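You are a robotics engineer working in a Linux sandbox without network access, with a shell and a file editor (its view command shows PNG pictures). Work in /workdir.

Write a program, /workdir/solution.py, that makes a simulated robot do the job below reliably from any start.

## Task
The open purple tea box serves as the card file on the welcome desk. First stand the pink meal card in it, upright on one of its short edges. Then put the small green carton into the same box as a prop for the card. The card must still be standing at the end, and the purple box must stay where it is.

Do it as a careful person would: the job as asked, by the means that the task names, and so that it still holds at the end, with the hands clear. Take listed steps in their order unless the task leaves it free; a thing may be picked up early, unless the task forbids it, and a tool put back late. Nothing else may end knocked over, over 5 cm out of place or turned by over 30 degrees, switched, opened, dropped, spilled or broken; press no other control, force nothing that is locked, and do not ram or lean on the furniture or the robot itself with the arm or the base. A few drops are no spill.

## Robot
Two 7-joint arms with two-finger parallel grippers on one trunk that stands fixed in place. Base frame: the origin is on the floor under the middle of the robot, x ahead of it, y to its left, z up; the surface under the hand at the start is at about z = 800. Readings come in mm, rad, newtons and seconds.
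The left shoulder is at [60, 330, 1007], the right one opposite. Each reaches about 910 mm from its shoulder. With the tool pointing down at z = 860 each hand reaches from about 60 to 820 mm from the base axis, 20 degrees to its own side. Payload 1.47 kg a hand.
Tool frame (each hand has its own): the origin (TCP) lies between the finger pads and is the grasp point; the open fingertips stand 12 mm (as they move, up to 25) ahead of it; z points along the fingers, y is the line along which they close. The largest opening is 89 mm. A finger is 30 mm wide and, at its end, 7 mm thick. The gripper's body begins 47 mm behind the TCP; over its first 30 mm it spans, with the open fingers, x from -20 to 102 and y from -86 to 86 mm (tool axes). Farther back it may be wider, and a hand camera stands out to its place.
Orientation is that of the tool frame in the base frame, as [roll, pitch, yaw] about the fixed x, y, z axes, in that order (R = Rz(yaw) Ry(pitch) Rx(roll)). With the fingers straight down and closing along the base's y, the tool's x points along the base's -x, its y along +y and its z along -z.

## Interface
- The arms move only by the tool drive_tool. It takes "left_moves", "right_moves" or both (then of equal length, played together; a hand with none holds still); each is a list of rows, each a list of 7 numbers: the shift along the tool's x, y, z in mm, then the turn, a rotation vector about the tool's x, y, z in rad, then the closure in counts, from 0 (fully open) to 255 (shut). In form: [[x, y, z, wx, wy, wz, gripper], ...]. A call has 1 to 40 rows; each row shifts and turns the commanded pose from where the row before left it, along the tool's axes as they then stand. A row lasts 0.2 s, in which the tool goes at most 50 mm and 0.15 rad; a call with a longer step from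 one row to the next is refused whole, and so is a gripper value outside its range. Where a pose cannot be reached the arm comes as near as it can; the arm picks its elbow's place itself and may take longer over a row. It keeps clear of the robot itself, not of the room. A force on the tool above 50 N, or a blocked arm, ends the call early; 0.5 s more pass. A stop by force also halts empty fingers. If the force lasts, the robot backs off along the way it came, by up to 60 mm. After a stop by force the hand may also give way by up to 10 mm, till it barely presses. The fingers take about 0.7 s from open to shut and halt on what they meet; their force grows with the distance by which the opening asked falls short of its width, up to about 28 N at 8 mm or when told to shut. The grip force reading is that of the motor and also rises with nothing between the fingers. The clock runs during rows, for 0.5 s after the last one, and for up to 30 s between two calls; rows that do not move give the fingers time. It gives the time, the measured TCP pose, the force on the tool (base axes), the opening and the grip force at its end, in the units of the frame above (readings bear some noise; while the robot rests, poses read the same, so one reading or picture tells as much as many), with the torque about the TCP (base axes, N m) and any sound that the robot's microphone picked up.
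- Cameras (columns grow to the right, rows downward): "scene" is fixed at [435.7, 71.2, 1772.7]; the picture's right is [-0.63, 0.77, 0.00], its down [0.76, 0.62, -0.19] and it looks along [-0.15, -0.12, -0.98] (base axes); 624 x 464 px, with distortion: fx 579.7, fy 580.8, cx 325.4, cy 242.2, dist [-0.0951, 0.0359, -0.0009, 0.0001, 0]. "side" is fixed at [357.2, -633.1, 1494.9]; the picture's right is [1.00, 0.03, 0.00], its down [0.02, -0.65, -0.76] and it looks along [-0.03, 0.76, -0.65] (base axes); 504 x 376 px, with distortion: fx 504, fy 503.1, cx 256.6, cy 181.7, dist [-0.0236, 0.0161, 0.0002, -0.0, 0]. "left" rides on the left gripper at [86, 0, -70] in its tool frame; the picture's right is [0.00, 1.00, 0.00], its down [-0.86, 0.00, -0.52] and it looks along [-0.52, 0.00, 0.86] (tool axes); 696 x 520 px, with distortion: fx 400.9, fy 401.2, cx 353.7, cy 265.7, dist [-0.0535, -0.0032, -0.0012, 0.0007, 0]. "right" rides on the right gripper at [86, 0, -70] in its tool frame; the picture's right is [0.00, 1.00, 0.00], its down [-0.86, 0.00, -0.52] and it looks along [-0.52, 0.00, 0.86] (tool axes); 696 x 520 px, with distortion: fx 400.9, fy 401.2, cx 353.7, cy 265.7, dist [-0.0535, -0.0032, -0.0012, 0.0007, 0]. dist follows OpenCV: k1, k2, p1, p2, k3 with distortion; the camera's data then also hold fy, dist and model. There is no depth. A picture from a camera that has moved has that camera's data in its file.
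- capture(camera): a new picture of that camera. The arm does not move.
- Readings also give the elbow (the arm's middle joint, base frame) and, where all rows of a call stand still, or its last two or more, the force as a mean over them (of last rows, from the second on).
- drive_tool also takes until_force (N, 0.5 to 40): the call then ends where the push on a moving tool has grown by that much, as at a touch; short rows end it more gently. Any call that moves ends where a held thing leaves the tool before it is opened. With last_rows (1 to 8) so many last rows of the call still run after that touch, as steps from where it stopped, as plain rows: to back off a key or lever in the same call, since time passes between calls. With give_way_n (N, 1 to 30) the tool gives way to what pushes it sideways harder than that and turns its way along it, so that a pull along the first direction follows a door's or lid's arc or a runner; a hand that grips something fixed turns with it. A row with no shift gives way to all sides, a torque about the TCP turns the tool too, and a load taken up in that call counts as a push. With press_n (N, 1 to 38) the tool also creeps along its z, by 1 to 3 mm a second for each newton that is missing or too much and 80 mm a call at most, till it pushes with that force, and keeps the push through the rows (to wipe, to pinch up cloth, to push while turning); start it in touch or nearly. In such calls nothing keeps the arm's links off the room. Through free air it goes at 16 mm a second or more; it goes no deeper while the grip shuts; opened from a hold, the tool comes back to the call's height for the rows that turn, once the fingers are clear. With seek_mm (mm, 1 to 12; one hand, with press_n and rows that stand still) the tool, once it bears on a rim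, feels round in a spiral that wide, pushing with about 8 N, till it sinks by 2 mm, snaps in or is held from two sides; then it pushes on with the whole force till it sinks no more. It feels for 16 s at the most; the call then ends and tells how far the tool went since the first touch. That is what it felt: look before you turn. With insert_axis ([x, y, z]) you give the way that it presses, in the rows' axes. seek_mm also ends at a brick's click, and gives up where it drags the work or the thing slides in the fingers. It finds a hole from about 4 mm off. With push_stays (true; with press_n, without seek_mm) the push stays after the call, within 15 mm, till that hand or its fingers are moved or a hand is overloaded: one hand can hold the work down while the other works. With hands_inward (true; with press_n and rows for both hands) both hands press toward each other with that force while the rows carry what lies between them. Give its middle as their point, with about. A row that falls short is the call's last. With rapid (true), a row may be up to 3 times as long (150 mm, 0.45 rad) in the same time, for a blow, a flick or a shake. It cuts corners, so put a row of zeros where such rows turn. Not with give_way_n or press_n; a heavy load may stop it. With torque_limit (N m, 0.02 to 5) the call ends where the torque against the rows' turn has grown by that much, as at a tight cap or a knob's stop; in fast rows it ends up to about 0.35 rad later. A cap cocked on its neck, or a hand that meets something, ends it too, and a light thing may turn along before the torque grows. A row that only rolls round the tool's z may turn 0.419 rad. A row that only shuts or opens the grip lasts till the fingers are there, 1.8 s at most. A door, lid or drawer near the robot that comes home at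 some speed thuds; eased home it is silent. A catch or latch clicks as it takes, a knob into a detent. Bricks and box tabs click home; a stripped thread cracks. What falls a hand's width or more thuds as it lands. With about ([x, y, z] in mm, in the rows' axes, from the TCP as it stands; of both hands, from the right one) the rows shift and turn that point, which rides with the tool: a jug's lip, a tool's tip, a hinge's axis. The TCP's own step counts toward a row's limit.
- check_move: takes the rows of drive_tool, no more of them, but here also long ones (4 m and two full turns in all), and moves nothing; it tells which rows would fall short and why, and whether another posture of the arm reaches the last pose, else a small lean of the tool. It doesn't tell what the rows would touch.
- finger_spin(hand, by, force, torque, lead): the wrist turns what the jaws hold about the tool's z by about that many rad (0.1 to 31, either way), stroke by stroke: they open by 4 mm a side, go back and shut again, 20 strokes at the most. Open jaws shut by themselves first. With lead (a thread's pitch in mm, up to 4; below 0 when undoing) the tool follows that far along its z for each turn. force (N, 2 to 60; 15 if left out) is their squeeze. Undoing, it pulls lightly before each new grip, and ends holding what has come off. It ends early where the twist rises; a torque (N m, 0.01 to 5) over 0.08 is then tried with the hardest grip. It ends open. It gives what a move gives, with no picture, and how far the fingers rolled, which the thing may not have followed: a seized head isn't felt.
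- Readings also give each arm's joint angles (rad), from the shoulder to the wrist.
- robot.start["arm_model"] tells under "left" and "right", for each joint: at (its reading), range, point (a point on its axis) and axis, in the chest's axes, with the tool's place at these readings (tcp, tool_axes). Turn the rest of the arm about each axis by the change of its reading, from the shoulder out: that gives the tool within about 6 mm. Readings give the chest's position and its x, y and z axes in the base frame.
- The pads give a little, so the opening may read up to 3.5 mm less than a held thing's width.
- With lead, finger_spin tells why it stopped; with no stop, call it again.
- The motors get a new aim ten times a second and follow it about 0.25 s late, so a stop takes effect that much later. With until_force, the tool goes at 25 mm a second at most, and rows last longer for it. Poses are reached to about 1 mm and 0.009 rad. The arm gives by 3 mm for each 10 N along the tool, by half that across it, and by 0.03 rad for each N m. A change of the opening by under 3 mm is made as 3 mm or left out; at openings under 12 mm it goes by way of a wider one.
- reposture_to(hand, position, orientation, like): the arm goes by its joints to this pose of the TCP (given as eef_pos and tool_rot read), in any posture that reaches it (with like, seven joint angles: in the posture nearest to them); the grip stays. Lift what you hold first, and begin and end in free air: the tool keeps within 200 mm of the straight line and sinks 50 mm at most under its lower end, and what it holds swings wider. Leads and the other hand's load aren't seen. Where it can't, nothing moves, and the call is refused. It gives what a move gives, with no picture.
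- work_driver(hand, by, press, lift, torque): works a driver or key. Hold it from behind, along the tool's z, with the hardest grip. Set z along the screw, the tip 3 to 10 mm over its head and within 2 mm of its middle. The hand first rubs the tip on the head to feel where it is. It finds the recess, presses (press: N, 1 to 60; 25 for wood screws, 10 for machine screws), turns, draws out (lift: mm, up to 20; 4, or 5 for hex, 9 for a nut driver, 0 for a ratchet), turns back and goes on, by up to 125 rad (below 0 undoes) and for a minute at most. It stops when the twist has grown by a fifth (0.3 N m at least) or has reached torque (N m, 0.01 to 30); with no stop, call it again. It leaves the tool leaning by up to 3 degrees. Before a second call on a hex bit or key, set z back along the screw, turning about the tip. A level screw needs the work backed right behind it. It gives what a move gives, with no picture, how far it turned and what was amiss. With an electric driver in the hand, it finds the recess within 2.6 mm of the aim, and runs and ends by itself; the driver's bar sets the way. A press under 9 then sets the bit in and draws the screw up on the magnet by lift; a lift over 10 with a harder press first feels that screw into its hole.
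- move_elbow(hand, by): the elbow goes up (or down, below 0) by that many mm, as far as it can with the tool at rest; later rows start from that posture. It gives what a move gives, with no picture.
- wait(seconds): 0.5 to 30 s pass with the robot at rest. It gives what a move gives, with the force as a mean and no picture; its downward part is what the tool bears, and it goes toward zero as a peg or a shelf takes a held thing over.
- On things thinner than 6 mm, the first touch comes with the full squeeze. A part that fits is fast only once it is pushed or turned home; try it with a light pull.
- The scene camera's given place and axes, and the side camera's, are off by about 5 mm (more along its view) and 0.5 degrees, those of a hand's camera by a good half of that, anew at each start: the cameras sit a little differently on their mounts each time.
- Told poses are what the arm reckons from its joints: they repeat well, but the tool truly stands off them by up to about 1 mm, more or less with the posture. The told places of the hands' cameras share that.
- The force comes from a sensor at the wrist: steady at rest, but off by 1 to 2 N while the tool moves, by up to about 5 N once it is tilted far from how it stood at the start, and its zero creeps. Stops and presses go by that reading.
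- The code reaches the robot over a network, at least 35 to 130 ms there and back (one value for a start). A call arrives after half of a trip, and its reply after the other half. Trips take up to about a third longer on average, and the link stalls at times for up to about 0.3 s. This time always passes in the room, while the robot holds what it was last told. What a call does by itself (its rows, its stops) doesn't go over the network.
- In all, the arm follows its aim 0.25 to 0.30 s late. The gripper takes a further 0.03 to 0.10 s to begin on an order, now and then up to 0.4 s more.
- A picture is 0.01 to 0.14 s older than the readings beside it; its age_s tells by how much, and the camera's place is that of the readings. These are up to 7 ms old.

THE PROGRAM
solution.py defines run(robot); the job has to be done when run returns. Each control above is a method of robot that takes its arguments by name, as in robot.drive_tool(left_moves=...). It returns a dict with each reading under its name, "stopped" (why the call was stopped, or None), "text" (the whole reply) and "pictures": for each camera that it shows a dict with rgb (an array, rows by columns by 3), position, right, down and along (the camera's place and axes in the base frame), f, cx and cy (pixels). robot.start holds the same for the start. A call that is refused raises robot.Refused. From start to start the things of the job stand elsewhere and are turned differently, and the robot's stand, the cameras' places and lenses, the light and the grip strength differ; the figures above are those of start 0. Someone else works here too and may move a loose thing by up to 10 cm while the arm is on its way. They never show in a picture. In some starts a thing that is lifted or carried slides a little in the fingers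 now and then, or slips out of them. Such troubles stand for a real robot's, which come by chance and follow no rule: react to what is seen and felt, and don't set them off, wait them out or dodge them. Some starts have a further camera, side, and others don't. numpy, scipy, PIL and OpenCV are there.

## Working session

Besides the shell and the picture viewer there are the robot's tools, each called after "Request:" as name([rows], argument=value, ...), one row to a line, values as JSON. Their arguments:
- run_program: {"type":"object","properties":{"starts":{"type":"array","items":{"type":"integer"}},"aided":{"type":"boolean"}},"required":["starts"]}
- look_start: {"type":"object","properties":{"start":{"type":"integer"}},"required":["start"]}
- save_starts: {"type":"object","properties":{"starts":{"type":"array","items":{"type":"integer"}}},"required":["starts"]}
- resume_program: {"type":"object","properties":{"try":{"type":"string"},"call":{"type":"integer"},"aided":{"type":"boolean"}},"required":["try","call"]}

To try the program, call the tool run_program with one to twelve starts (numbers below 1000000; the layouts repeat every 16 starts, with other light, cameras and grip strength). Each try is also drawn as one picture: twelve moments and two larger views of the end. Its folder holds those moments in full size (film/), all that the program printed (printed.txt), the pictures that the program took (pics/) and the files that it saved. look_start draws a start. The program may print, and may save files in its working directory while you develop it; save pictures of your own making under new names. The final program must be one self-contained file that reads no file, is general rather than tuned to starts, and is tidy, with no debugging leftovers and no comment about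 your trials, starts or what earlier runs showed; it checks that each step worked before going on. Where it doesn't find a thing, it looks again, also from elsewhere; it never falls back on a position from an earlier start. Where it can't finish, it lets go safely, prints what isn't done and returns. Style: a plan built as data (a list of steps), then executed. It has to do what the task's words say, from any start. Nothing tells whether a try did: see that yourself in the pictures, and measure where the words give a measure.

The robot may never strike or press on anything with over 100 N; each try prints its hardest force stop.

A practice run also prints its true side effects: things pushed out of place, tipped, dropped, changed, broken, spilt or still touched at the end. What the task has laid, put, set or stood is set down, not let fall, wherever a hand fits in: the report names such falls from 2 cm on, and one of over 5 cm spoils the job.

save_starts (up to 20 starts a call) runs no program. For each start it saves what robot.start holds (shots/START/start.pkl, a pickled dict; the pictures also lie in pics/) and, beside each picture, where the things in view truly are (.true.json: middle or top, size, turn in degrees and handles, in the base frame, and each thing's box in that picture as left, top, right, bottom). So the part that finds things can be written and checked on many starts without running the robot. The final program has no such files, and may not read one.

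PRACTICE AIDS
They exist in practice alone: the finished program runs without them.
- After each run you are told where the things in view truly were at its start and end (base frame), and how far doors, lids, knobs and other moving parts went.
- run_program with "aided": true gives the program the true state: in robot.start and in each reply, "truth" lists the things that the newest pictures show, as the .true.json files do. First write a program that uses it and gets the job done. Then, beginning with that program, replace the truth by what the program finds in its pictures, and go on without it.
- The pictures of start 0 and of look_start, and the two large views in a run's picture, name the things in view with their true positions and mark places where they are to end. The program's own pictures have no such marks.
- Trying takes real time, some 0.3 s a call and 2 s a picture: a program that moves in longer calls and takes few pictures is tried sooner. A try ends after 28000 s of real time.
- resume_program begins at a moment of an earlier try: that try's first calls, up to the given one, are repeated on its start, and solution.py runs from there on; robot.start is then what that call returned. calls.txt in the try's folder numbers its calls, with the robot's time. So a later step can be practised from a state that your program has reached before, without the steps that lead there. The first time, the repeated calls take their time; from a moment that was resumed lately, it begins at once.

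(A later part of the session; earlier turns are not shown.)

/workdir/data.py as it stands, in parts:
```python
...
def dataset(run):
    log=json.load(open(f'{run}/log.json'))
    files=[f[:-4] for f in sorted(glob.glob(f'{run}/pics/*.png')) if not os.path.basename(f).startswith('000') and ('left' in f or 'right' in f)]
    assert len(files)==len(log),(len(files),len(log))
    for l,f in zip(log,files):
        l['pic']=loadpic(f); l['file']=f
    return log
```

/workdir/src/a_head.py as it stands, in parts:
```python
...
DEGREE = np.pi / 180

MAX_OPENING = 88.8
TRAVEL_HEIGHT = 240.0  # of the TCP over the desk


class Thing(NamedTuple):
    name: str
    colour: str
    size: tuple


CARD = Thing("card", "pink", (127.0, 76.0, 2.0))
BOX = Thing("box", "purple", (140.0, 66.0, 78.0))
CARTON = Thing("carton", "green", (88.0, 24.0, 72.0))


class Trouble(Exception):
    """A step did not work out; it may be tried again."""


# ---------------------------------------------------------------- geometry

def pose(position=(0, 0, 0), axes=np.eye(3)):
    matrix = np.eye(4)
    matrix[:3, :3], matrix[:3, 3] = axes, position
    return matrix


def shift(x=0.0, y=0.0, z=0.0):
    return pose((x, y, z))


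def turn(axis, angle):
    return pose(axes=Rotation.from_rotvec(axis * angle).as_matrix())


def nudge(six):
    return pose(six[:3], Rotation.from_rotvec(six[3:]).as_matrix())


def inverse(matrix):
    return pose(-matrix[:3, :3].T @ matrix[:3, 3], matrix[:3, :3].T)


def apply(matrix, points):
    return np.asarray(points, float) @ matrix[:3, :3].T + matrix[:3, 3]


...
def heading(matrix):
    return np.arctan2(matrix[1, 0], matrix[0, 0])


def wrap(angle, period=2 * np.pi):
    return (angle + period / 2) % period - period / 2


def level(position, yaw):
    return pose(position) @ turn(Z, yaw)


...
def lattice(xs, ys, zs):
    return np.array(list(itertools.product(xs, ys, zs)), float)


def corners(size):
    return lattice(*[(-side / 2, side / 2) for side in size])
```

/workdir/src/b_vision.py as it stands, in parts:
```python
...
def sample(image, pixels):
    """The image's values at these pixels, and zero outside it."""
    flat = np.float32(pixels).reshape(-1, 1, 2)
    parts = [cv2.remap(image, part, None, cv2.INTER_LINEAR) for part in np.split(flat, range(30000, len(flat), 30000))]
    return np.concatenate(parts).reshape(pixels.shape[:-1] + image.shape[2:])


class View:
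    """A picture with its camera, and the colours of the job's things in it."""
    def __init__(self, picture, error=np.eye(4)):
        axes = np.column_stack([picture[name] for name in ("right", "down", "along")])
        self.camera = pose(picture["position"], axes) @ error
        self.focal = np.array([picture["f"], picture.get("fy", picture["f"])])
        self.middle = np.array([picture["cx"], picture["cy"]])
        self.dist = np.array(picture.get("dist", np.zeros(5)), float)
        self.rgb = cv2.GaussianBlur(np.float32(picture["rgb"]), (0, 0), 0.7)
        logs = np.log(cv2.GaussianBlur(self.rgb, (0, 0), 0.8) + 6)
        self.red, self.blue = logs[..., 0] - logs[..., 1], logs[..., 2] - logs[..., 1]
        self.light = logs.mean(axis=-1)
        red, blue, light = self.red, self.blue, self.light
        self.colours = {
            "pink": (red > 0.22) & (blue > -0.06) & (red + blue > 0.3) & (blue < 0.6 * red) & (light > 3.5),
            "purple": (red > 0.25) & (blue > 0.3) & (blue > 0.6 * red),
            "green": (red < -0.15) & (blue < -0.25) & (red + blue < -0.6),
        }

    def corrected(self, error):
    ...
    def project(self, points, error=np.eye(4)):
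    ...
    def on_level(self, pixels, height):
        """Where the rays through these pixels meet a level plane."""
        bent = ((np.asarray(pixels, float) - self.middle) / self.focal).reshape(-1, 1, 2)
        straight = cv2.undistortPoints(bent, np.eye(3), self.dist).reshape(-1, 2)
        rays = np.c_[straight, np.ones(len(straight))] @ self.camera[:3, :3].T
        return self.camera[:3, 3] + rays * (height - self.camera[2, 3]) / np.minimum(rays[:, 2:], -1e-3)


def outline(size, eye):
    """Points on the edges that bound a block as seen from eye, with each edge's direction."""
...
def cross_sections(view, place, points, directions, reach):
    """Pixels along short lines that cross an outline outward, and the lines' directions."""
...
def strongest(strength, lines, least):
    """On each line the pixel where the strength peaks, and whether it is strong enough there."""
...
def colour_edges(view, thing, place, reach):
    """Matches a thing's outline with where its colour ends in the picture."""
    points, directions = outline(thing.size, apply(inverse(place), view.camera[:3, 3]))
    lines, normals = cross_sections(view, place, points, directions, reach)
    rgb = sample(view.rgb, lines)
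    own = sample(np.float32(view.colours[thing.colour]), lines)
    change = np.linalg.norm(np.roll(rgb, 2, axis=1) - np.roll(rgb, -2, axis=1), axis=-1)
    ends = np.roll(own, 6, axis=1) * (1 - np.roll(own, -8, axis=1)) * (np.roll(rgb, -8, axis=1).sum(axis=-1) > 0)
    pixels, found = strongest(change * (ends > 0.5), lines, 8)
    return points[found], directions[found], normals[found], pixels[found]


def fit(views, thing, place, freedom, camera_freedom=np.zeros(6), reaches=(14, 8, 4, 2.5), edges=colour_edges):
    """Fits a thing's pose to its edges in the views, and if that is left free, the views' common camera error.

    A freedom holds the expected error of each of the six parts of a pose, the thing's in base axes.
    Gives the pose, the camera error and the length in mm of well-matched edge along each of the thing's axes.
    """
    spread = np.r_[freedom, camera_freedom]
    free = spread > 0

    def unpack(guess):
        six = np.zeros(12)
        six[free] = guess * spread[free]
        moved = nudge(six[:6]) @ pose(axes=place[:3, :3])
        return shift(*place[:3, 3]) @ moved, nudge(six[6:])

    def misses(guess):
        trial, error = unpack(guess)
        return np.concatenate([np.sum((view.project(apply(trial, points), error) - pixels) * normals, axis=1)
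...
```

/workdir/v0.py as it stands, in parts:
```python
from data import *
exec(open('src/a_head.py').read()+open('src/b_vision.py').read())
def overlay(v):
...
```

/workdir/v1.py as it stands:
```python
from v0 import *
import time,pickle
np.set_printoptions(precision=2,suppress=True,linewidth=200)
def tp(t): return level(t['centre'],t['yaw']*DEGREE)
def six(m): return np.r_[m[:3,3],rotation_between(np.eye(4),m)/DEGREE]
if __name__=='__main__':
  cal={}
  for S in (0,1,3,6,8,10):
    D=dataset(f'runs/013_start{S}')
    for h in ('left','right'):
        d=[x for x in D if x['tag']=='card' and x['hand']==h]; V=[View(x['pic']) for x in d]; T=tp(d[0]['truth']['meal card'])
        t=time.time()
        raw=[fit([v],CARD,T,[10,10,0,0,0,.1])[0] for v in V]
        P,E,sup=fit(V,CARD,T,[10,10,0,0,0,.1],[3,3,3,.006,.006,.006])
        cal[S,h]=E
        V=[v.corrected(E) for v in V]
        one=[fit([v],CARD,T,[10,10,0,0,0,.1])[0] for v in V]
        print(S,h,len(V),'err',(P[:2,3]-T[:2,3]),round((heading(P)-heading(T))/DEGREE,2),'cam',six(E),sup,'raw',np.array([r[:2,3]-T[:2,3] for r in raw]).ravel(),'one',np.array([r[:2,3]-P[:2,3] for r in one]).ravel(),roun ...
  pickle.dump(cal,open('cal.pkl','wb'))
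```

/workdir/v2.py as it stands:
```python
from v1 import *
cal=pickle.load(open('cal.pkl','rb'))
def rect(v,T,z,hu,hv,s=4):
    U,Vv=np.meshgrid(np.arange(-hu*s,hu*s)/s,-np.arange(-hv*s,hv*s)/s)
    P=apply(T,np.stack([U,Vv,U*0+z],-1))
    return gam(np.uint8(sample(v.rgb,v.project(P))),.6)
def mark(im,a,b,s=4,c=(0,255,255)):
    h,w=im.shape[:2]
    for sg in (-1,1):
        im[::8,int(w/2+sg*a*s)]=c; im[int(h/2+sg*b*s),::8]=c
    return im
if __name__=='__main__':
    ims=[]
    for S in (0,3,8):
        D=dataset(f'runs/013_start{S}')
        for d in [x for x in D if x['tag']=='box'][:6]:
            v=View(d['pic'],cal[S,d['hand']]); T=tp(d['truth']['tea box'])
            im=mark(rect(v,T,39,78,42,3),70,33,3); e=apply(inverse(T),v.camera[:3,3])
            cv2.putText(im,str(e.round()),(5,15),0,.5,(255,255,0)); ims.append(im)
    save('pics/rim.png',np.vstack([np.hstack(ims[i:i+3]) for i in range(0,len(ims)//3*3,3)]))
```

View /workdir/pics/rim.png

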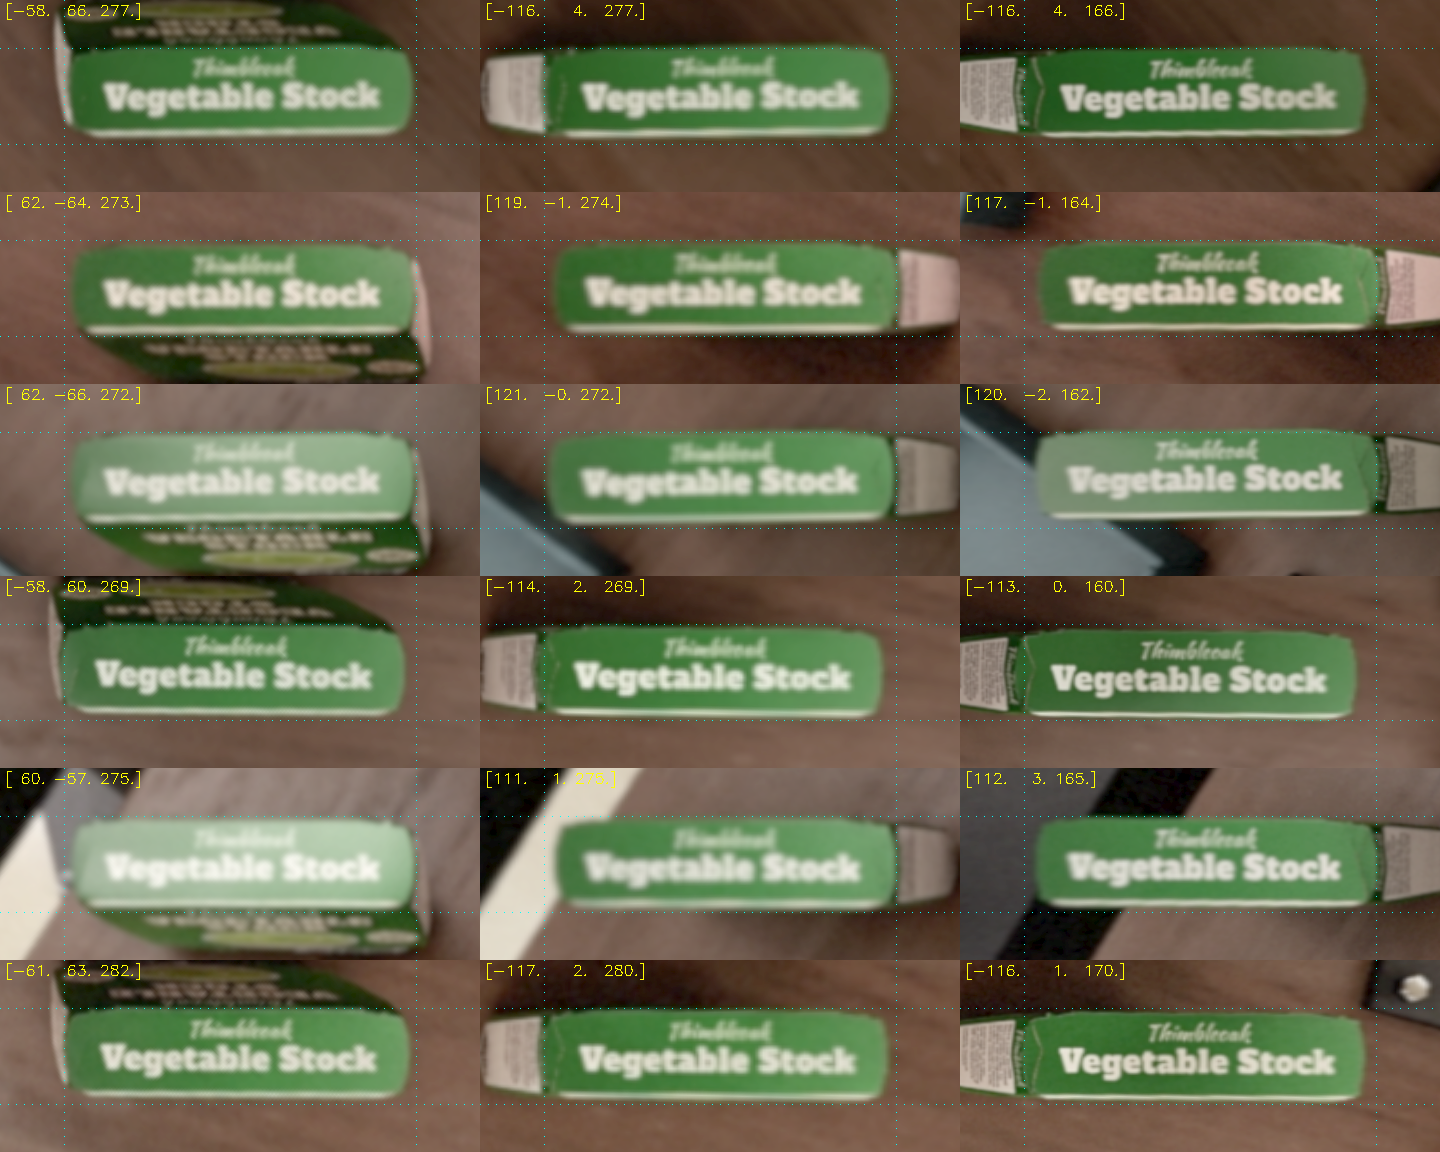

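```bash
cd /workdir && python - <<'EOF'
s=open('src/a_head.py').read()
i=s.index('class Thing'); j=s.index('class Trouble')
s=s[:i]+'''class Thing(NamedTuple):
    name: str
    colour: str
    size: tuple
    outline: tuple  # the size by which it shows, less its rounded edges


CARD = Thing("card", "pink", (127.0, 76.0, 2.0), (127.0, 76.0, 2.0))
BOX = Thing("box", "purple", (140.0, 66.0, 78.0), (132.0, 58.0, 75.0))
CARTON = Thing("carton", "green", (88.0, 24.0, 72.0), (85.0, 21.0, 70.0))

# The box's bright rim, from the box's middle. It lies off centre, since one long wall leans in.
RIM_X, RIM_Y, RIM_Z = (-63.3, 62.0), (-23.5, 27.6), 37.4


'''+s[j:]
open('src/a_head.py','w').write(s)
s=open('src/b_vision.py').read()
s=s.replace('outline(thing.size,','outline(thing.outline,')
s=s.replace('''        self.colours = {
            "pink": (red > 0.22) & (blue > -0.06) & (red + blue > 0.3) & (blue < 0.6 * red) & (light > 3.5),
            "purple": (red > 0.25) & (blue > 0.3) & (blue > 0.6 * red),
            "green": (red < -0.15) & (blue < -0.25) & (red + blue < -0.6),
        }
''','''        pink = (red > 0.22) & (blue > -0.06) & (red + blue > 0.3) & (blue < 0.7 * red) & (light > 3.3)
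        self.colours = {
            "pink": cv2.morphologyEx(np.uint8(pink), cv2.MORPH_OPEN, np.ones((5, 5))),
            "purple": np.uint8((red > 0.25) & (blue > 0.3) & (blue > 0.7 * red)),
            "green": np.uint8((red < -0.06) & (blue < -0.12) & (red + blue < -0.3) & (light > 2.6)),
        }
''')
s=s.replace('''def fit(views, thing, place, freedom, camera_freedom=np.zeros(6), reaches=(14, 8, 4, 2.5), edges=colour_edges):''','''def rim_edges(view, thing, place, reach):
    """Matches the box's rim with a thin bright line in the picture."""
    long_sides = lattice(np.arange(-54, 55, 3), RIM_Y, [RIM_Z])
    ends = lattice(RIM_X, np.arange(-16, 21, 3), [RIM_Z])
    points, directions = np.r_[long_sides, ends], np.array([X] * len(long_sides) + [Y] * len(ends))
    lines, normals = cross_sections(view, place, points, directions, reach)
    light = np.log(sample(view.rgb, lines).mean(axis=-1) + 6)
    ridge = light - np.maximum(np.roll(light, 7, axis=1), np.roll(light, -7, axis=1))
    pixels, found = strongest(ridge, lines, 0.1)
    return points[found], directions[found], normals[found], pixels[found]


def fit(views, thing, place, freedom, camera_freedom=np.zeros(6), reaches=(14, 8, 4, 2.5)):''')
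s=s.replace('''    free = spread > 0
''','''    free = spread > 0
    edges = rim_edges if thing is BOX else colour_edges
''')
s+='''

def patch(view, thing, desk_height):
    """The hull of the largest patch of the thing's colour over the desk, or None."""
    own = view.colours[thing.colour]
    gap = int(10 * view.focal[0] / (view.camera[2, 3] - desk_height)) | 1
    count, labels = cv2.connectedComponents(cv2.morphologyEx(own, cv2.MORPH_CLOSE, np.ones((gap, gap))))
    areas = np.bincount(labels[own > 0], minlength=count)
    for label in np.argsort(-areas)[:4]:
        if areas[label] > 40:
            hull = cv2.convexHull(cv2.findNonZero(np.uint8(labels == label))).reshape(-1, 2)
            spots = view.on_level(hull, desk_height + thing.size[2] / 2)[:, :2]
            x, y = spots.mean(axis=0)
            if 150 < x < 800 and abs(y) < 600 and max(cv2.minAreaRect(np.float32(spots))[1]) > 45:
                return np.float32(hull)
    return None


def likeness(view, hull, thing, place):
    """How well a thing at this place would cover a patch: their overlap over their union."""
    points = corners(thing.outline)
    if thing is BOX:
        eye = apply(inverse(place), view.camera[:3, 3])
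        facing = eye[:2] / points[:, :2]
        points = points[(facing >= min(1, facing.max())).any(axis=1)]
    shape = cv2.convexHull(np.float32(view.project(apply(place, points))))
    common = cv2.intersectConvexConvex(shape, hull)[0]
    return common / (cv2.contourArea(shape) + cv2.contourArea(hull) - common + 1e-6)


def resting_guesses(view, thing, desk_height):
    """Poses in which a thing that rests on the desk would match its patch, the likeliest first."""
    hull = patch(view, thing, desk_height)
    if hull is None:
        return []
    faces = [np.eye(4)] + [turn(X, np.pi / 2), turn(Y, np.pi / 2)] * (thing is CARTON)
    guesses = []
    for face, yaw in itertools.product(faces, np.arange(6) * np.pi / 6):
        height = desk_height + np.abs(face[2, :3]) @ thing.size / 2
        middle = view.on_level((hull.min(axis=0) + hull.max(axis=0)) / 2, height)[0]

        def resting(change):
            return level(middle + (20 * change[0], 20 * change[1], 0), yaw + 0.3 * change[2]) @ face
        best = minimize(lambda change: -likeness(view, hull, thing, resting(change)), np.zeros(3),
                        method="Nelder-Mead", options={"initial_simplex": np.eye(4, 3), "xatol": 0.03, "fatol": 0.003})
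        guesses.append((best.fun, resting(best.x)))
    return [place for _, place in sorted(guesses, key=lambda guess: guess[0])]
'''
open('src/b_vision.py','w').write(s)
EOF
cat > v4.py <<'EOF'
from v2 import *
import sys
N={'box':'tea box','carton':'stock cube box','card':'meal card'}
def err(P,T):
    d=inverse(T)@P; return np.r_[d[:3,3],wrap(heading(d),np.pi)/DEGREE]
if __name__=='__main__':
  for th in (BOX,CARTON):
    for S in (0,1,3,6,8,10):
        D=dataset(f'runs/013_start{S}')
        for d in [x for x in D if x['tag']==th.name]:
            v=View(d['pic'],cal[S,d['hand']]); T=tp(d['truth'][N[th.name]]); t=time.time()
            G=resting_guesses(v,th,800); 
            F=[fit([v],th,g,[10,10,0,0,0,.15]) for g in G[:4]]
            k=int(np.argmax([f[2].sum() for f in F]))
            P,_,sup=fit([v],th,T,[10,10,0,0,0,.15])
            print(th.name,S,apply(inverse(T),v.camera[:3,3]).round(),'rough',err(G[0],T).round(),'fit',k,err(F[k][0],T).round(1),F[k][2],'fromtruth',err(P,T).round(1),sup,round(time.time()-t,1))
EOF
python v4.py
```

```text
box 0 [-74.  -1. 276.] rough [ -1.  -2.   0. -24.] fit 0 [-0.5  1.   0.  -5.3] [51. 27.  0.] fromtruth [0.2 0.9 0.  0.1] [222.  57.   0.] 0.2
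box 0 [-60.  71. 277.] rough [ 1.  3.  0. -5.] fit 0 [ 0.4 -0.5  0.  -0.1] [219.  42.   0.] fromtruth [ 0.4 -0.5  0.  -0.1] [216.  42.   0.] 0.2
box 0 [  0. -90. 278.] rough [-1.  7.  0. -0.] fit 0 [-1.2  2.3  0.   0.1] [162.  33.   0.] fromtruth [-1.2  2.3  0.   0.1] [162.  33.   0.] 0.2
box 0 [ 71.  -4. 273.] rough [-1.  3.  0. 18.] fit 0 [0.5 0.2 0.  0.3] [195.  36.   0.] fromtruth [0.5 0.2 0.  0.2] [192.  39.   0.] 0.2
box 0 [ 57. -75. 274.] rough [-2. -3.  0. -5.] fit 1 [0.7 1.4 0.  0.4] [153.  36.   0.] fromtruth [0.7 1.4 0.  0.4] [156.  36.   0.] 0.2
box 0 [ -4. -88. 275.] rough [ 1.  6.  0. -0.] fit 1 [0.1 1.4 0.  0. ] [171.  39.   0.] fromtruth [0.1 1.4 0.  0. ] [171.  39.   0.] 0.2
box 1 [ 69.  -5. 268.] rough [-3.  1.  0. 20.] fit 0 [-1.3  5.6  0.  -0.4] [174.  42.   0.] fromtruth [ 0.   1.5  0.  -0.4] [168.  42.   0.] 0.2
box 1 [ 57. -75. 267.] rough [-2. -0.  0. -6.] fit 0 [-1.1  6.3  0.  -0.3] [171.  42.   0.] fromtruth [ 0.1  2.2  0.  -0.3] [168.  42.   0.] 0.2
box 1 [  3.  86. 267.] rough [ 1. -1.  0. -1.] fit 0 [-1.8  4.2  0.  -0.9] [204.  42.   0.] fromtruth [-0.5  0.1  0.  -0.8] [204.  42.   0.] 0.2
box 1 [ -1. -89. 271.] rough [ 0.  6.  0. -1.] fit 2 [-0.5  1.3  0.  -1. ] [159.  48.   0.] fromtruth [-0.5  1.3  0.  -1. ] [156.  48.   0.] 0.2
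box 3 [ 70.  -1. 271.] rough [  2. -26.   0.  -3.] fit 2 [-1.   2.7  0.   6.4] [36. 33.  0.] fromtruth [0.4 0.3 0.  0.5] [153.  42.   0.] 0.2
box 3 [ 57. -73. 272.] rough [-4. -2.  0. -4.] fit 1 [-1.2  4.3  0.  -0.2] [183.  66.   0.] fromtruth [ 0.1  0.3  0.  -0.1] [204.  60.   0.] 0.2
box 3 [  2.  87. 271.] rough [ 0. -2.  0.  0.] fit 0 [-1.8  2.3  0.  -0.3] [201.  39.   0.] fromtruth [-0.5 -1.8  0.  -0.3] [201.  39.   0.] 0.2
box 3 [-74.   1. 270.] rough [  0. -27.   0.   1.] fit 0 [ -0.3 -27.2   0.    2. ] [ 0. 21.  0.] fromtruth [ 0.7 -0.4  0.   0.3] [144.  45.   0.] 0.3
box 3 [-62.  72. 270.] rough [-0.  4.  0. -4.] fit 0 [-0.3  2.8  0.   0.3] [198.  45.   0.] fromtruth [ 1.1 -1.3  0.   0.2] [204.  45.   0.] 0.2
box 3 [  1.  92. 269.] rough [-1. -2.  0.  0.] fit 0 [-2.9  2.6  0.   0.2] [90. 42.  0.] fromtruth [-1.6 -1.5  0.   0.2] [96. 42.  0.] 0.2
box 6 [ 67.   2. 270.] rough [  2. -28.   0.   1.] fit 2 [ 0.9 -1.1  0.  27.4] [12. 15.  0.] fromtruth [-0.7  0.6  0.   0.6] [144.  36.   0.] 0.3
box 6 [ 55. -68. 271.] rough [-6. -3.  0. -5.] fit 1 [-2.3  4.5  0.   0. ] [177.  39.   0.] fromtruth [-0.9  0.4  0.   0.1] [180.  39.   0.] 0.2
box 6 [ -2.  85. 271.] rough [-0. -1.  0.  0.] fit 2 [-2.5  3.1  0.   0.2] [96. 42.  0.] fromtruth [-1.2 -1.   0.   0.2] [102.  42.   0.] 0.2
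box 6 [-66.   0. 267.] rough [ -1. -31.   0.  -1.] fit 0 [ -2.7 -27.1   0.    0.6] [ 3. 21.  0.] fromtruth [-1.3 -0.2  0.   0.3] [138.  42.   0.] 0.2
box 6 [  0.  84. 268.] rough [-2. -2.  0.  0.] fit 0 [-3.5  2.7  0.   0.4] [186.  42.   0.] fromtruth [-2.2 -1.4  0.   0.3] [189.  42.   0.] 0.2
box 8 [-70.  -3. 275.] rough [  2.  -2.   0. -23.] fit 1 [-0.8  3.1  0.  -4.4] [57. 42.  0.] fromtruth [-0.  -0.2  0.  -0.9] [156.  45.   0.] 0.3
box 8 [-59.  68. 275.] rough [ 2.  3.  0. -6.] fit 0 [-1.1  3.6  0.  -0.7] [153.  54.   0.] fromtruth [ 0.2 -0.5  0.  -0.6] [156.  54.   0.] 0.2
box 8 [  2. -89. 273.] rough [-0.  7.  0. -1.] fit 0 [-1.1  1.1  0.  -0.9] [180.  42.   0.] fromtruth [-1.1  1.1  0.  -0.9] [177.  42.   0.] 0.2
box 8 [-65.  -2. 273.] rough [  3. -28.   0.   3.] fit 1 [ 1.5  3.4  0.  -3.4] [63. 15.  0.] fromtruth [-0.   0.   0.  -0.4] [153.  63.   0.] 0.2
box 8 [-52.  68. 271.] rough [ 3. -4.  0.  4.] fit 0 [ 0.4 -0.8  0.  -0.3] [156.  57.   0.] fromtruth [ 0.4 -0.8  0.  -0.3] [156.  57.   0.] 0.2
box 8 [ -3.  81. 273.] rough [ 1. -1.  0.  0.] fit 1 [-2.2  3.1  0.  -0.3] [141.  39.   0.] fromtruth [-1.  -1.   0.  -0.3] [138.  39.   0.] 0.2
box 10 [ 69.   2. 274.] rough [  2. -29.   0.   1.] fit 2 [-3.3 -2.1  0.  25.4] [21. 12.  0.] fromtruth [-0.7 -0.3  0.   0.1] [156.  36.   0.] 0.2
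box 10 [ 54. -68. 275.] rough [-3. -6.  0. -9.] fit 3 [-2.1  7.4  0.   4.4] [48. 42.  0.] fromtruth [-0.3  0.2  0.   0.3] [186.  54.   0.] 0.2
box 10 [-70.   1. 277.] rough [ -1. -27.   0.   1.] fit 2 [ -1.8   0.2   0.  -20. ] [15. 15.  0.] fromtruth [ 0.1  0.1  0.  -0.1] [135.  45.   0.] 0.2
box 10 [-58.  70. 276.] rough [ 0.  3.  0. -6.] fit 0 [-1.3  3.3  0.   0.3] [186.  45.   0.] fromtruth [ 0.1 -0.8  0.   0.4] [183.  45.   0.] 0.2
box 10 [  0.  87. 277.] rough [-1. -1.  0.  1.] fit 0 [-2.5  3.3  0.   0.2] [174.  42.   0.] fromtruth [-1.2 -0.8  0.   0.3] [174.  42.   0.] 0.2
carton 0 [-58.  66. 277.] rough [ 2.  1.  0. -0.] fit 1 [1.7 0.4 0.  0.6] [72. 21. 57.] fromtruth [ 2.  -0.8  0.  -2.6] [39.  9. 63.] 0.3
carton 0 [-116.    4.  277.] rough [-1.  2.  8.  0.] fit 2 [-2.2  1.5  8.   0.6] [ 51.  15. 114.] fromtruth [ 0.4  1.4  0.  -0.6] [141.  15.   0.] 0.3
carton 0 [-116.    4.  166.] rough [-0.  1.  0.  1.] fit 1 [-7.6  1.3  0.   0.8] [114.   0.  51.] fromtruth [-7.6  1.3  0.   0.8] [117.   0.  48.] 0.2
carton 1 [ 62. -64. 273.] rough [-2.  1.  0. -0.] fit 0 [-1.8  0.4  0.   0.6] [ 63.   6. 102.] fromtruth [-1.8  0.4  0.   0.6] [ 63.   6. 102.] 0.2
carton 1 [119.  -1. 274.] rough [-12.   1.   0.   0.] fit 2 [-18.8   0.5   0.   -2.6] [81. 15. 60.] fromtruth [ 0.7 -0.3  0.  -0.2] [96. 15.  0.] 0.3
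carton 1 [117.  -1. 164.] rough [-17.   1.   0.   0.] fit 0 [-8.1  1.1  0.  -0.7] [102.   0.  24.] fromtruth [ 1.5  0.9  0.  -0.9] [114.  15.   0.] 0.3
carton 3 [ 62. -66. 272.] rough [-1.  1.  0.  1.] fit 0 [-2.1  1.2  0.   0.1] [ 99.   9. 111.] fromtruth [-2.1  1.2  0.   0.1] [ 99.   9. 111.] 0.2
carton 3 [121.  -0. 272.] rough [1. 1. 8. 1.] fit 2 [2.1 0.7 8.  0.6] [ 48.  15. 123.] fromtruth [-1.1  0.3  0.   0.8] [105.  15.   6.] 0.2
carton 3 [120.  -2. 162.] rough [1. 1. 8. 1.] fit 0 [7.1 0.2 8.  0.7] [57.  0. 60.] fromtruth [0.4 1.4 0.  0.4] [120.  15.   3.] 0.3
carton 6 [-58.  60. 269.] rough [-1.  0.  0. -1.] fit 3 [-0.9 -0.3  0.  -3.6] [63. 24. 66.] fromtruth [-0.6 -0.2  0.  -0.2] [ 66.  21. 117.] 0.3
carton 6 [-114.    2.  269.] rough [-4.  1.  8. -1.] fit 0 [-4.5  0.2  8.  -0.3] [ 48.  15. 120.] fromtruth [-1.7  0.5  0.  -1.3] [138.  15.   0.] 0.2
carton 6 [-113.    0.  160.] rough [-2. -0.  0. -1.] fit 2 [-8.5 -0.2  0.   0. ] [108.   0.  51.] fromtruth [-8.4 -0.2  0.   0. ] [111.   0.  51.] 0.3
carton 8 [ 60. -57. 275.] rough [-1.  1.  0.  0.] fit 1 [-1.9  0.7  0.  -0.3] [90.  9. 96.] fromtruth [-1.9  0.7  0.  -0.3] [90.  9. 96.] 0.2
carton 8 [111.   1. 275.] rough [ 3.  0.  8. -1.] fit 2 [ 2.9  0.3  8.  -0.6] [ 63.  15. 102.] fromtruth [ 0.5  0.6  0.  -1.7] [126.  15.   0.] 0.3
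carton 8 [112.   3. 165.] rough [ 1.  1.  8. -1.] fit 0 [ 0.6  0.1  8.  -0.1] [42.  0. 51.] fromtruth [ 0.3  1.   0.  -0.5] [96. 15.  0.] 0.3
carton 10 [-61.  63. 282.] rough [ 1.  0.  0. -1.] fit 0 [ 0.8  0.7  0.  -1.5] [ 81.  12. 102.] fromtruth [ 0.8  0.4  0.  -2.1] [72. 12. 48.] 0.3
carton 10 [-117.    2.  280.] rough [-2.  1.  8. -1.] fit 1 [-2.9  0.4  8.  -0. ] [ 60.  15. 102.] fromtruth [-0.2  0.7  0.   0.2] [126.  15.   6.] 0.2
carton 10 [-116.    1.  170.] rough [-1.  0.  0. -0.] fit 0 [-8.   0.4  0.   0.4] [138.   0.  48.] fromtruth [-8.2  0.5  0.   0.5] [135.   0.  48.] 0.2
```

```bash
cd /workdir && python - <<'EOF'
s=open('src/a_head.py').read()
s=s.replace('''MAX_OPENING = 88.8
TRAVEL_HEIGHT = 240.0  # of the TCP over the desk
''','''DESK = 800.0
TRAVEL = DESK + 240  # a height at which the TCP passes over everything on the desk
MAX_OPENING = 88.8
''')
open('src/a_head.py','w').write(s)
EOF
cat > src/b_vision.py <<'EOF'


# ---------------------------------------------------------------- seeing

def sample(image, pixels):
    """The image's values at these pixels, and zero outside it."""
    flat = np.float32(pixels).reshape(-1, 1, 2)
    parts = np.split(flat, range(30000, len(flat), 30000))
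    values = np.concatenate([cv2.remap(image, part, None, cv2.INTER_LINEAR) for part in parts])
    return values.reshape(pixels.shape[:-1] + image.shape[2:])


def square(side):
    return np.ones((side, side), np.uint8)


class View:
    """A picture with its camera, and masks of the colours that matter in it."""

    def __init__(self, picture, error=np.eye(4)):
        axes = np.column_stack([picture[name] for name in ("right", "down", "along")])
        self.camera = pose(picture["position"], axes) @ error
        self.focal = np.array([picture["f"], picture.get("fy", picture["f"])])
        self.middle = np.array([picture["cx"], picture["cy"]])
        self.dist = np.array(picture.get("dist", np.zeros(5)), float)
        self.rgb = cv2.GaussianBlur(np.float32(picture["rgb"]), (0, 0), 0.7)
        logs = np.log(cv2.GaussianBlur(self.rgb, (0, 0), 0.8) + 6)
        red, blue, light = logs[..., 0] - logs[..., 1], logs[..., 2] - logs[..., 1], logs.mean(axis=-1)
        pink = (red > 0.22) & (blue > -0.06) & (red + blue > 0.3) & (blue < 0.7 * red) & (light > 3.3)
        brown = (red > 0.14) & (blue < -0.07) & (light > 2.6)
        hue = np.arctan2(-blue, red)
        wood_hue = np.median(hue[brown]) if brown.any() else 0
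        wood = brown & (np.abs(hue - wood_hue) * np.hypot(red, blue) < 0.09)
        self.colours = {
            "pink": cv2.morphologyEx(np.uint8(pink), cv2.MORPH_OPEN, square(5)),
            "purple": np.uint8((red > 0.25) & (blue > 0.3) & (blue > 0.7 * red)),
            "green": np.uint8((red < -0.06) & (blue < -0.12) & (red + blue < -0.3) & (light > 2.6)),
            "wood": cv2.medianBlur(np.uint8(wood), 5),
        }

    def corrected(self, error):
        twin = copy.copy(self)
        twin.camera = self.camera @ error
        return twin

    def project(self, points, error=np.eye(4)):
        local = apply(inverse(self.camera @ error), points)
        x, y = np.moveaxis(local[..., :2] / np.maximum(local[..., 2:], 1e-3), -1, 0)
        k1, k2, p1, p2, k3 = self.dist
        r2 = np.minimum(x * x + y * y, 2.0)
        gain = 1 + r2 * (k1 + r2 * (k2 + r2 * k3))
        bent = np.stack([x * gain + 2 * p1 * x * y + p2 * (r2 + 2 * x * x),
                         y * gain + 2 * p2 * x * y + p1 * (r2 + 2 * y * y)], axis=-1)
        return np.clip(bent * self.focal + self.middle, -5000, 5000)

    def on_level(self, pixels, height):
        """Where the rays through these pixels meet a level plane."""
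        bent = ((np.asarray(pixels, float) - self.middle) / self.focal).reshape(-1, 1, 2)
        straight = cv2.undistortPoints(bent, np.eye(3), self.dist).reshape(-1, 2)
        rays = np.c_[straight, np.ones(len(straight))] @ self.camera[:3, :3].T
        return self.camera[:3, 3] + rays * (height - self.camera[2, 3]) / np.minimum(rays[:, 2:], -1e-3)

    def shows(self, colour, points):
        return sample(self.colours[colour], self.project(points)) > 0


def outline(thing, eye):
    """Points on the edges that bound a thing as seen from eye, and their edges' directions.

    The carton's ends bear white labels, so the edges of an end that is in view are left out.
    """
    half, found = np.array(thing.outline) / 2, []
    for along, a, b in ((0, 1, 2), (1, 0, 2), (2, 0, 1)):
        for side_a, side_b in itertools.product((-1, 1), repeat=2):
            sees_a, sees_b = side_a * eye[a] > half[a], side_b * eye[b] > half[b]
            if sees_a != sees_b and not (thing is CARTON and a == 0 and sees_a):
                for run in np.arange(4 - half[along], half[along] - 3.9, EDGE_STEP):
                    point = np.zeros(3)
                    point[[along, a, b]] = run, side_a * half[a], side_b * half[b]
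                    found.append((point, np.eye(3)[along]))
    return np.array(found).transpose(1, 0, 2)


def rim():
    """Points on the box's rim, and its directions there."""
    sides = lattice(np.arange(-54, 55, EDGE_STEP), RIM_Y, [RIM_Z])
    ends = lattice(RIM_X, np.arange(-16, 21, EDGE_STEP), [RIM_Z])
    return np.r_[sides, ends], np.array([X] * len(sides) + [Y] * len(ends))


def match_edges(view, thing, place, reach):
    """Looks across a thing's edges, up to reach pixels off, for where the picture has them.

    The box shows by its rim, a thin bright line; the others by where their colour ends.
    Gives the edge points that were found, their directions, and the normals and pixels in the picture.
    """
    points, directions = rim() if thing is BOX else outline(thing, apply(inverse(place), view.camera[:3, 3]))
    spots = view.project(apply(place, points))
    tangents = view.project(apply(place, points + directions)) - spots
    normals = tangents[:, ::-1] * (1, -1) / (np.linalg.norm(tangents, axis=1, keepdims=True) + 1e-9)
    normals *= np.sign(np.sum((spots - spots.mean(axis=0)) * normals, axis=1))[:, None]
    lines = spots[:, None] + np.arange(-reach - 5, reach + 5.1, 0.5)[:, None] * normals[:, None]

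    def ahead(values, pixels):
        return np.roll(values, -int(2 * pixels), axis=1)
    rgb = sample(view.rgb, lines)
    inside = sample(np.ones_like(view.colours["wood"]), lines) > 0
    if thing is BOX:
        light = np.log(rgb.mean(axis=-1) + 6)
        strength = (light - np.maximum(ahead(light, 3.5), ahead(light, -3.5))) / 0.1
    else:
        own = sample(view.colours[thing.colour], lines) > 0
        change = np.linalg.norm(ahead(rgb, 1) - ahead(rgb, -1), axis=-1)
        strength = change / 8 * ((ahead(own, -3) | ahead(own, -5)) & ~ahead(own, 4))
    strength = strength * (ahead(inside, 4) & ahead(inside, -4))
    rows, best = np.arange(len(lines)), 10 + np.argmax(strength[:, 10:-10], axis=1)
    before, peak, after = (strength[rows, best + step] for step in (-1, 0, 1))
    part = np.clip((after - before) / np.maximum(4 * peak - 2 * before - 2 * after, 1e-6), -0.5, 0.5)
    pixels = lines[rows, best] + 0.5 * part[:, None] * normals
    found = (peak > 1) & (peak >= before) & (peak >= after)
    return points[found], directions[found], normals[found], pixels[found]


class Fit(NamedTuple):
    place: np.ndarray
    camera_error: np.ndarray
    support: np.ndarray  # mm of well-matched edge, by view and by the thing's axis that it runs along

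    @property
    def sound(self):
        """Every view backs the fit, and edges of two directions pin it down."""
        return self.support.sum(axis=1).min() >= 60 and np.sort(self.support.sum(axis=0))[1] >= 9


def fit(views, thing, place, freedom=None, camera_freedom=np.zeros(6), reaches=(14, 8, 5, 3)):
    """Fits a thing's pose to its edges and, where that is left free, the views' common camera error.

    A freedom holds the expected errors of a pose along and about its own axes.
    Without one the thing may slide and turn on the desk.
    """
    up = np.abs(place[2, :3]).round()
    spread = np.r_[np.r_[10 * (1 - up), 0.15 * up] if freedom is None else freedom, camera_freedom]
    free = spread > 0

    def unpack(guess):
        twelve = np.zeros(12)
        twelve[free] = guess * spread[free]
        return place @ nudge(twelve[:6]), nudge(twelve[6:])

    def misses(guess):
        trial, error = unpack(guess)
        return [np.sum((view.project(apply(trial, points), error) - pixels) * normals, axis=1)
                for view, (points, _, normals, pixels) in zip(views, matches)]

    def costs(guess):
        miss = np.concatenate(misses(guess)) / slack
        return np.r_[0.5 * slack * np.sign(miss) * np.sqrt(np.log1p(miss ** 2)), guess]

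    guess = np.zeros(free.sum())
    for reach in reaches:
        trial, error = unpack(guess)
        matches = [match_edges(view.corrected(error), thing, trial, reach) for view in views]
        slack = max(reach / 4, 0.7 if thing is CARD else 2.0)
        guess = least_squares(costs, guess, max_nfev=20).x
    support = [EDGE_STEP * match[1][np.abs(miss) < 1 + 0.7 * slack].sum(axis=0)
               for match, miss in zip(matches, misses(guess))]
    return Fit(*unpack(guess), np.array(support))


def patch(view, thing):
    """The hull of the largest patch of a thing's colour over the desk, or None."""
    own = view.colours[thing.colour]
    gap = int(10 * view.focal[0] / (view.camera[2, 3] - DESK)) | 1
    count, labels = cv2.connectedComponents(cv2.morphologyEx(own, cv2.MORPH_CLOSE, square(gap)))
    areas = np.bincount(labels[own > 0], minlength=count)
    for label in np.argsort(-areas)[:4]:
        if areas[label] > 40:
            hull = cv2.convexHull(cv2.findNonZero(np.uint8(labels == label))).reshape(-1, 2)
            spots = view.on_level(hull, DESK + thing.size[2] / 2)[:, :2]
            x, y = spots.mean(axis=0)
            if 200 < x < 800 and abs(y) < 600 and max(cv2.minAreaRect(np.float32(spots))[1]) > 45:
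                return np.float32(hull)
    return None


def whereabouts(view, thing):
    """Roughly where a thing is, by its colour alone, or None."""
    hull = patch(view, thing)
    if hull is None:
        return None
    return view.on_level(cv2.minAreaRect(hull)[0], DESK + thing.size[2] / 2)[0]


def likeness(view, hull, thing, place):
    """How well a thing at this place would cover a patch: their overlap over their union."""
    points = corners(thing.outline)
    if thing is BOX:
        facing = apply(inverse(place), view.camera[:3, 3])[:2] / points[:, :2]
        points = points[(facing >= min(1, facing.max())).any(axis=1)]
    shape = cv2.convexHull(np.float32(view.project(apply(place, points))))
    common = cv2.intersectConvexConvex(shape, hull)[0]
    return common / (cv2.contourArea(shape) + cv2.contourArea(hull) - common + 1e-6)


def find_resting(views, thing):
    """The pose of a thing that rests on the desk, found with no first guess, or None."""
    hulls = [patch(view, thing) for view in views]
    if any(hull is None for hull in hulls):
        return None
    middle = np.mean([whereabouts(view, thing) for view in views], axis=0)
    faces = [np.eye(4)] + [turn(X, np.pi / 2), turn(Y, np.pi / 2)] * (thing is CARTON)
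    guesses = []
    for face, yaw in itertools.product(faces, np.arange(6) * np.pi / 6):
        def resting(change):
            height = DESK + np.abs(face[2, :3]) @ thing.size / 2
            return level((*middle[:2] + 20 * change[:2], height), yaw + 0.3 * change[2]) @ face

        def unlikeness(change):
            return -np.mean([likeness(view, hull, thing, resting(change)) for view, hull in zip(views, hulls)])
        best = minimize(unlikeness, np.zeros(3), method="Nelder-Mead",
                        options={"initial_simplex": np.eye(4, 3), "xatol": 0.03, "fatol": 0.003})
        guesses.append((best.fun, resting(best.x)))
    place = min(guesses, key=lambda guess: guess[0])[1]
    swings = (0, -0.15, 0.15, -0.3, 0.3) if thing is BOX else (0,)
    best = max((fit(views, thing, place @ turn(Z, swing)) for swing in swings), key=lambda one: one.support.sum())
    return best.place if best.sound else None


def right_way_round(view, box):
    """Of the two box poses that share a rim, the one whose leaning wall shows from straight above."""
    other = box @ shift(sum(RIM_X), sum(RIM_Y)) @ turn(Z, np.pi)
    strip = lattice(np.arange(-40, 41, 4), RIM_Y[0] - np.arange(1.5, 6), [RIM_Z])
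    return max((box, other), key=lambda place: view.shows("purple", apply(place, strip)).mean())


def find_desk_edge(view):
    """The desk's front edge as a pose, x pointing across the desk, from a view toward the robot; or None."""
    xs, ys = np.arange(150, 450, 0.5), view.camera[1, 3] + np.arange(-200, 201, 4)
    grid = lattice(xs, ys, [DESK]).reshape(len(xs), len(ys), 3)
    pixels = view.project(grid)
    wood, rgb = sample(view.colours["wood"], pixels) > 0, sample(view.rgb, pixels)
    found = []
    for column, y in enumerate(ys):
        runs = np.flatnonzero(np.convolve(wood[:, column], np.ones(30), "valid") == 30)
        if len(runs) and runs[0] > 12 and rgb[runs[0] - 12, column].any():
            near = np.arange(runs[0] - 8, runs[0] + 7)
            change = np.linalg.norm(rgb[near + 1, column] - rgb[near - 1, column], axis=-1)
            found.append((y, xs[near[np.argmax(change)]]))
    if len(found) < 20:
        return None
    y, x = np.array(found).T
    lines = [(slope, offset) for slope in np.arange(-0.1, 0.101, 0.01) for offset in np.unique((x - slope * y).round())]
    agree = max((np.abs(x - slope * y - offset) < 2 for slope, offset in lines), key=np.sum)
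    if agree.sum() < 20:
        return None
    slope, offset = np.polyfit(y[agree], x[agree], 1)
    return level((offset, 0, DESK), -np.arctan(slope))
EOF
sed -i 's/^RIM_X, RIM_Y, RIM_Z = .*/RIM_X, RIM_Y, RIM_Z = (-63.3, 62.0), (-23.5, 27.6), 37.0\nEDGE_STEP = 3  # between the points at which edges are looked for/' src/a_head.py
cat > v5.py <<'EOF'
from v4 import *
for S in (0,1,3,6,8,10):
    D=dataset(f'runs/013_start{S}')
    for h in ('left','right'):
        V=[View(d['pic'],cal[S,h]) for d in D if d['tag']=='card' and d['hand']==h]; T=tp(D[1]['truth']['meal card'])
        E=[find_desk_edge(v) for v in V]
        print('edge',S,h,[None if e is None else (round(e[0,3],1),round(heading(e)/DEGREE,2)) for e in E],'card',[err(find_resting([v],CARD),T).round(1) for v in V])
        ds=[d for d in D if d['tag']=='box' and d['hand']==h]
        if len(ds)<3: continue
        V=[View(d['pic'],cal[S,h]) for d in ds]; T=tp(ds[0]['truth']['tea box'])
        for pair in ((0,2),(0,1),(1,2)):
            t=time.time(); P=find_resting([V[i] for i in pair],BOX)
            if P is None: print('  box NONE',pair); continue
            f=fit(V[:1],BOX,P); Q=right_way_round(V[0],f.place)
            print('  box',pair,err(P,T).round(1),err(Q,T).round(1),f.support,round(time.time()-t,1))
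    ds=[d for d in D if d['tag']=='carton']; V=[View(d['pic'],cal[S,'right']) for d in ds]; T=tp(ds[0]['truth']['stock cube box'])
    t=time.time(); P=find_resting(V[:2],CARTON)
    if P is None: print('  carton NONE'); continue
    f=fit(V[2:],CARTON,P,reaches=(10,6,4)); print('  carton',err(P,T).round(1),err(f.place,T).round(1),f.support,f.sound,round(time.time()-t,1))
EOF
python v5.py
```

```text
edge 0 left [(np.float64(249.5), np.float64(0.12)), (np.float64(251.1), np.float64(0.23)), (np.float64(251.5), np.float64(0.1))] card [array([-0.1, -0.4,  0. ,  0. ]), array([-0.2, -0.4,  0. ,  0. ]), array([-0.2, -0.4,  0. ,  0. ])]
  box (0, 2) [0.3 1.4 0.  0.2] [0.5 1.  0.  0.1] [[222.  78.   0.]] 0.3
  box (0, 1) [ 0.6  0.2  0.  -0.2] [0.4 1.  0.  0.1] [[222.  78.   0.]] 0.3
  box NONE (1, 2)
edge 0 right [(np.float64(251.0), np.float64(0.08)), (np.float64(252.1), np.float64(0.13)), (np.float64(252.7), np.float64(0.2))] card [array([-0.7,  1. ,  0. ,  0. ]), array([-0.7,  0.9,  0. ,  0.1]), array([-0.5,  1. ,  0. ,  0.1])]
  box (0, 2) [0.2 0.7 0.  0.1] [0.2 0.1 0.  0.1] [[210.  72.   0.]] 0.3
  box (0, 1) [0.4 0.6 0.  0.2] [0.2 0.1 0.  0.1] [[210.  72.   0.]] 0.3
  box (1, 2) [-0.6  5.5  0.   0.1] [0.2 0.1 0.  0.1] [[210.  72.   0.]] 0.3
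  carton [ 0.5  1.1  0.  -0.2] [-0.4  1.2  0.  -0.1] [[153.  15.   0.]] True 0.2
edge 1 left [None, None, (np.float64(249.9), np.float64(0.19))] card [array([ 0.1,  0.7,  0. , -0.4]), array([ 0.1,  0.7,  0. , -0.5]), array([ 0.1,  0.7,  0. , -0.5])]
  box (0, 2) [-1.4  4.7  0.  -0.7] [-0.2  1.3  0.  -0.6] [[219.  66.   0.]] 0.3
  box (0, 1) [-0.2  1.7  0.  -0.6] [-0.2  1.3  0.  -0.6] [[219.  66.   0.]] 0.3
  box (1, 2) [-0.1  1.1  0.  -0.6] [-0.2  1.3  0.  -0.6] [[219.  66.   0.]] 0.3
edge 1 right [None, (np.float64(251.9), np.float64(0.18)), (np.float64(249.0), np.float64(-0.02))] card [array([ 0.1, -0.3,  0. , -0.3]), array([ 0.1, -0. ,  0. , -0.3]), array([-0. , -0.3,  0. , -0.4])]
  carton [ 0.1 -0.1  0.   0.4] [ 1.4  0.7  0.  -0.5] [[153.  15.   0.]] True 0.2
edge 3 left [(np.float64(296.5), np.float64(-0.88)), (np.float64(300.6), np.float64(0.05)), (np.float64(301.0), np.float64(-0.08))] card [array([-0.9,  0.1,  0. , -0.5]), array([-0.8,  0.1,  0. , -0.5]), array([-0.9,  0.1,  0. , -0.6])]
  box (0, 2) [-1.2  3.   0.  -0.2] [ 0.  -0.1  0.   0.1] [[222.  72.   0.]] 0.3
  box (0, 1) [-1.3  4.3  0.   0.1] [ 0.  -0.1  0.   0.1] [[222.  72.   0.]] 0.3
  box (1, 2) [-1.3  3.5  0.   0.1] [ 0.  -0.1  0.   0.1] [[222.  72.   0.]] 0.3
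edge 3 right [(np.float64(297.0), np.float64(-0.32)), (np.float64(301.2), np.float64(0.18)), (np.float64(301.2), np.float64(0.17))] card [array([-0.8,  0.7,  0. , -0.1]), array([-0.5,  0.5,  0. , -0.2]), array([-0.6,  0.8,  0. , -0.2])]
  box (0, 2) [-0.6  3.   0.  -0.1] [ 0.9 -0.7  0.  -0. ] [[195.  75.   0.]] 0.3
  box (0, 1) [ 1.2 -1.1  0.   0.1] [ 0.9 -0.7  0.   0.1] [[186.  75.   0.]] 0.3
  box (1, 2) [-0.4  2.6  0.   0.2] [ 0.9 -0.7  0.  -0. ] [[195.  75.   0.]] 0.3
  carton [-0.6  0.8  0.   0.6] [0.5 1.6 0.  0.6] [[153.  15.   0.]] True 0.2
edge 6 left [(np.float64(299.7), np.float64(-0.08)), (np.float64(302.1), np.float64(0.18)), (np.float64(302.5), np.float64(0.11))] card [array([-0.1, -0.4,  0. , -0.2]), array([ 0.2, -0.3,  0. , -0.2]), array([ 0.1, -0.5,  0. , -0.2])]
  box (0, 2) [-2.2  3.8  0.   0.3] [-1.1  0.2  0.   0.2] [[216.  72.   0.]] 0.3
  box (0, 1) [-2.4  4.6  0.   0.3] [-1.1  0.2  0.   0.2] [[216.  75.   0.]] 0.3
  box (1, 2) [-2.3  4.3  0.   0.6] [-1.1  0.2  0.   0.2] [[216.  72.   0.]] 0.3
edge 6 right [(np.float64(299.5), np.float64(0.01)), (np.float64(300.6), np.float64(-0.04)), (np.float64(300.7), np.float64(-0.02))] card [array([ 1.1, -1.3,  0. , -0.1]), array([ 1. , -1.3,  0. , -0.2]), array([ 1. , -1.3,  0. , -0.1])]
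  carton [-1.2  0.1  0.  -0.6] [-2.7 -0.3  0.  -1. ] [[156.  15.   0.]] True 0.2
edge 8 left [(np.float64(218.0), np.float64(-0.16)), (np.float64(330.7), np.float64(7.46)), (np.float64(251.6), np.float64(-0.23))] card [array([-0.3,  0.1,  0. , -0.6]), array([ 0. ,  0.2,  0. , -0.5]), array([ 0. ,  0. ,  0. , -0.5])]
  box (0, 2) [-1.2  4.8  0.  -0.5] [ 0.3 -0.   0.  -0.7] [[201.  72.   0.]] 0.3
  box (0, 1) [-0.9  3.8  0.  -0.7] [ 0.3 -0.   0.  -0.7] [[201.  72.   0.]] 0.3
  box (1, 2) [-1.   4.6  0.  -0.5] [ 0.3 -0.   0.  -0.7] [[201.  72.   0.]] 0.3
edge 8 right [(np.float64(247.7), np.float64(1.44)), (np.float64(330.8), np.float64(7.77)), (np.float64(251.9), np.float64(0.27))] card [array([-0.1,  0.2,  0. , -0.1]), array([ 0.1,  0.3,  0. , -0.1]), array([-0.1,  0.2,  0. , -0.2])]
  box (0, 2) [-1.2  3.8  0.  -0.2] [ 0.2  0.3  0.  -0.2] [[195.  75.   0.]] 0.3
  box (0, 1) [-0.6  3.8  0.  -0.3] [ 0.2  0.3  0.  -0.2] [[195.  75.   0.]] 0.3
  box (1, 2) [ 0.8 -1.   0.  -0.2] [ 0.2  0.3  0.  -0.2] [[204.  75.   0.]] 0.3
  carton [ 0.1  0.5  0.  -0.2] [ 0.4  0.8  0.  -0.4] [[156.  15.   0.]] True 0.2
edge 10 left [(np.float64(299.0), np.float64(0.07)), (np.float64(300.8), np.float64(-0.18)), (np.float64(301.5), np.float64(-0.03))] card [array([ 0.2, -0.4,  0. ,  0.3]), array([ 0.2, -0.4,  0. ,  0.3]), array([ 0.2, -0.4,  0. ,  0.3])]
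edge 10 right [(np.float64(300.0), np.float64(-0.01)), (np.float64(301.5), np.float64(-0.13)), (np.float64(302.0), np.float64(-0.11))] card [array([-0.3, -0.1,  0. ,  0.4]), array([-0.3, -0. ,  0. ,  0.4]), array([-0.4, -0.1,  0. ,  0.4])]
  box (0, 2) [-1.1  3.7  0.   0.1] [ 0.4  0.3  0.  -0. ] [[168.  60.   0.]] 0.3
  box NONE (0, 1)
  box (1, 2) [ 0.2 -0.9  0.   0.3] [0.4 0.4 0.  0.1] [[177.  60.   0.]] 0.3
  carton [-0.1  0.6  0.  -0.8] [-0.7  0.4  0.  -0.5] [[153.  15.   0.]] True 0.2
```

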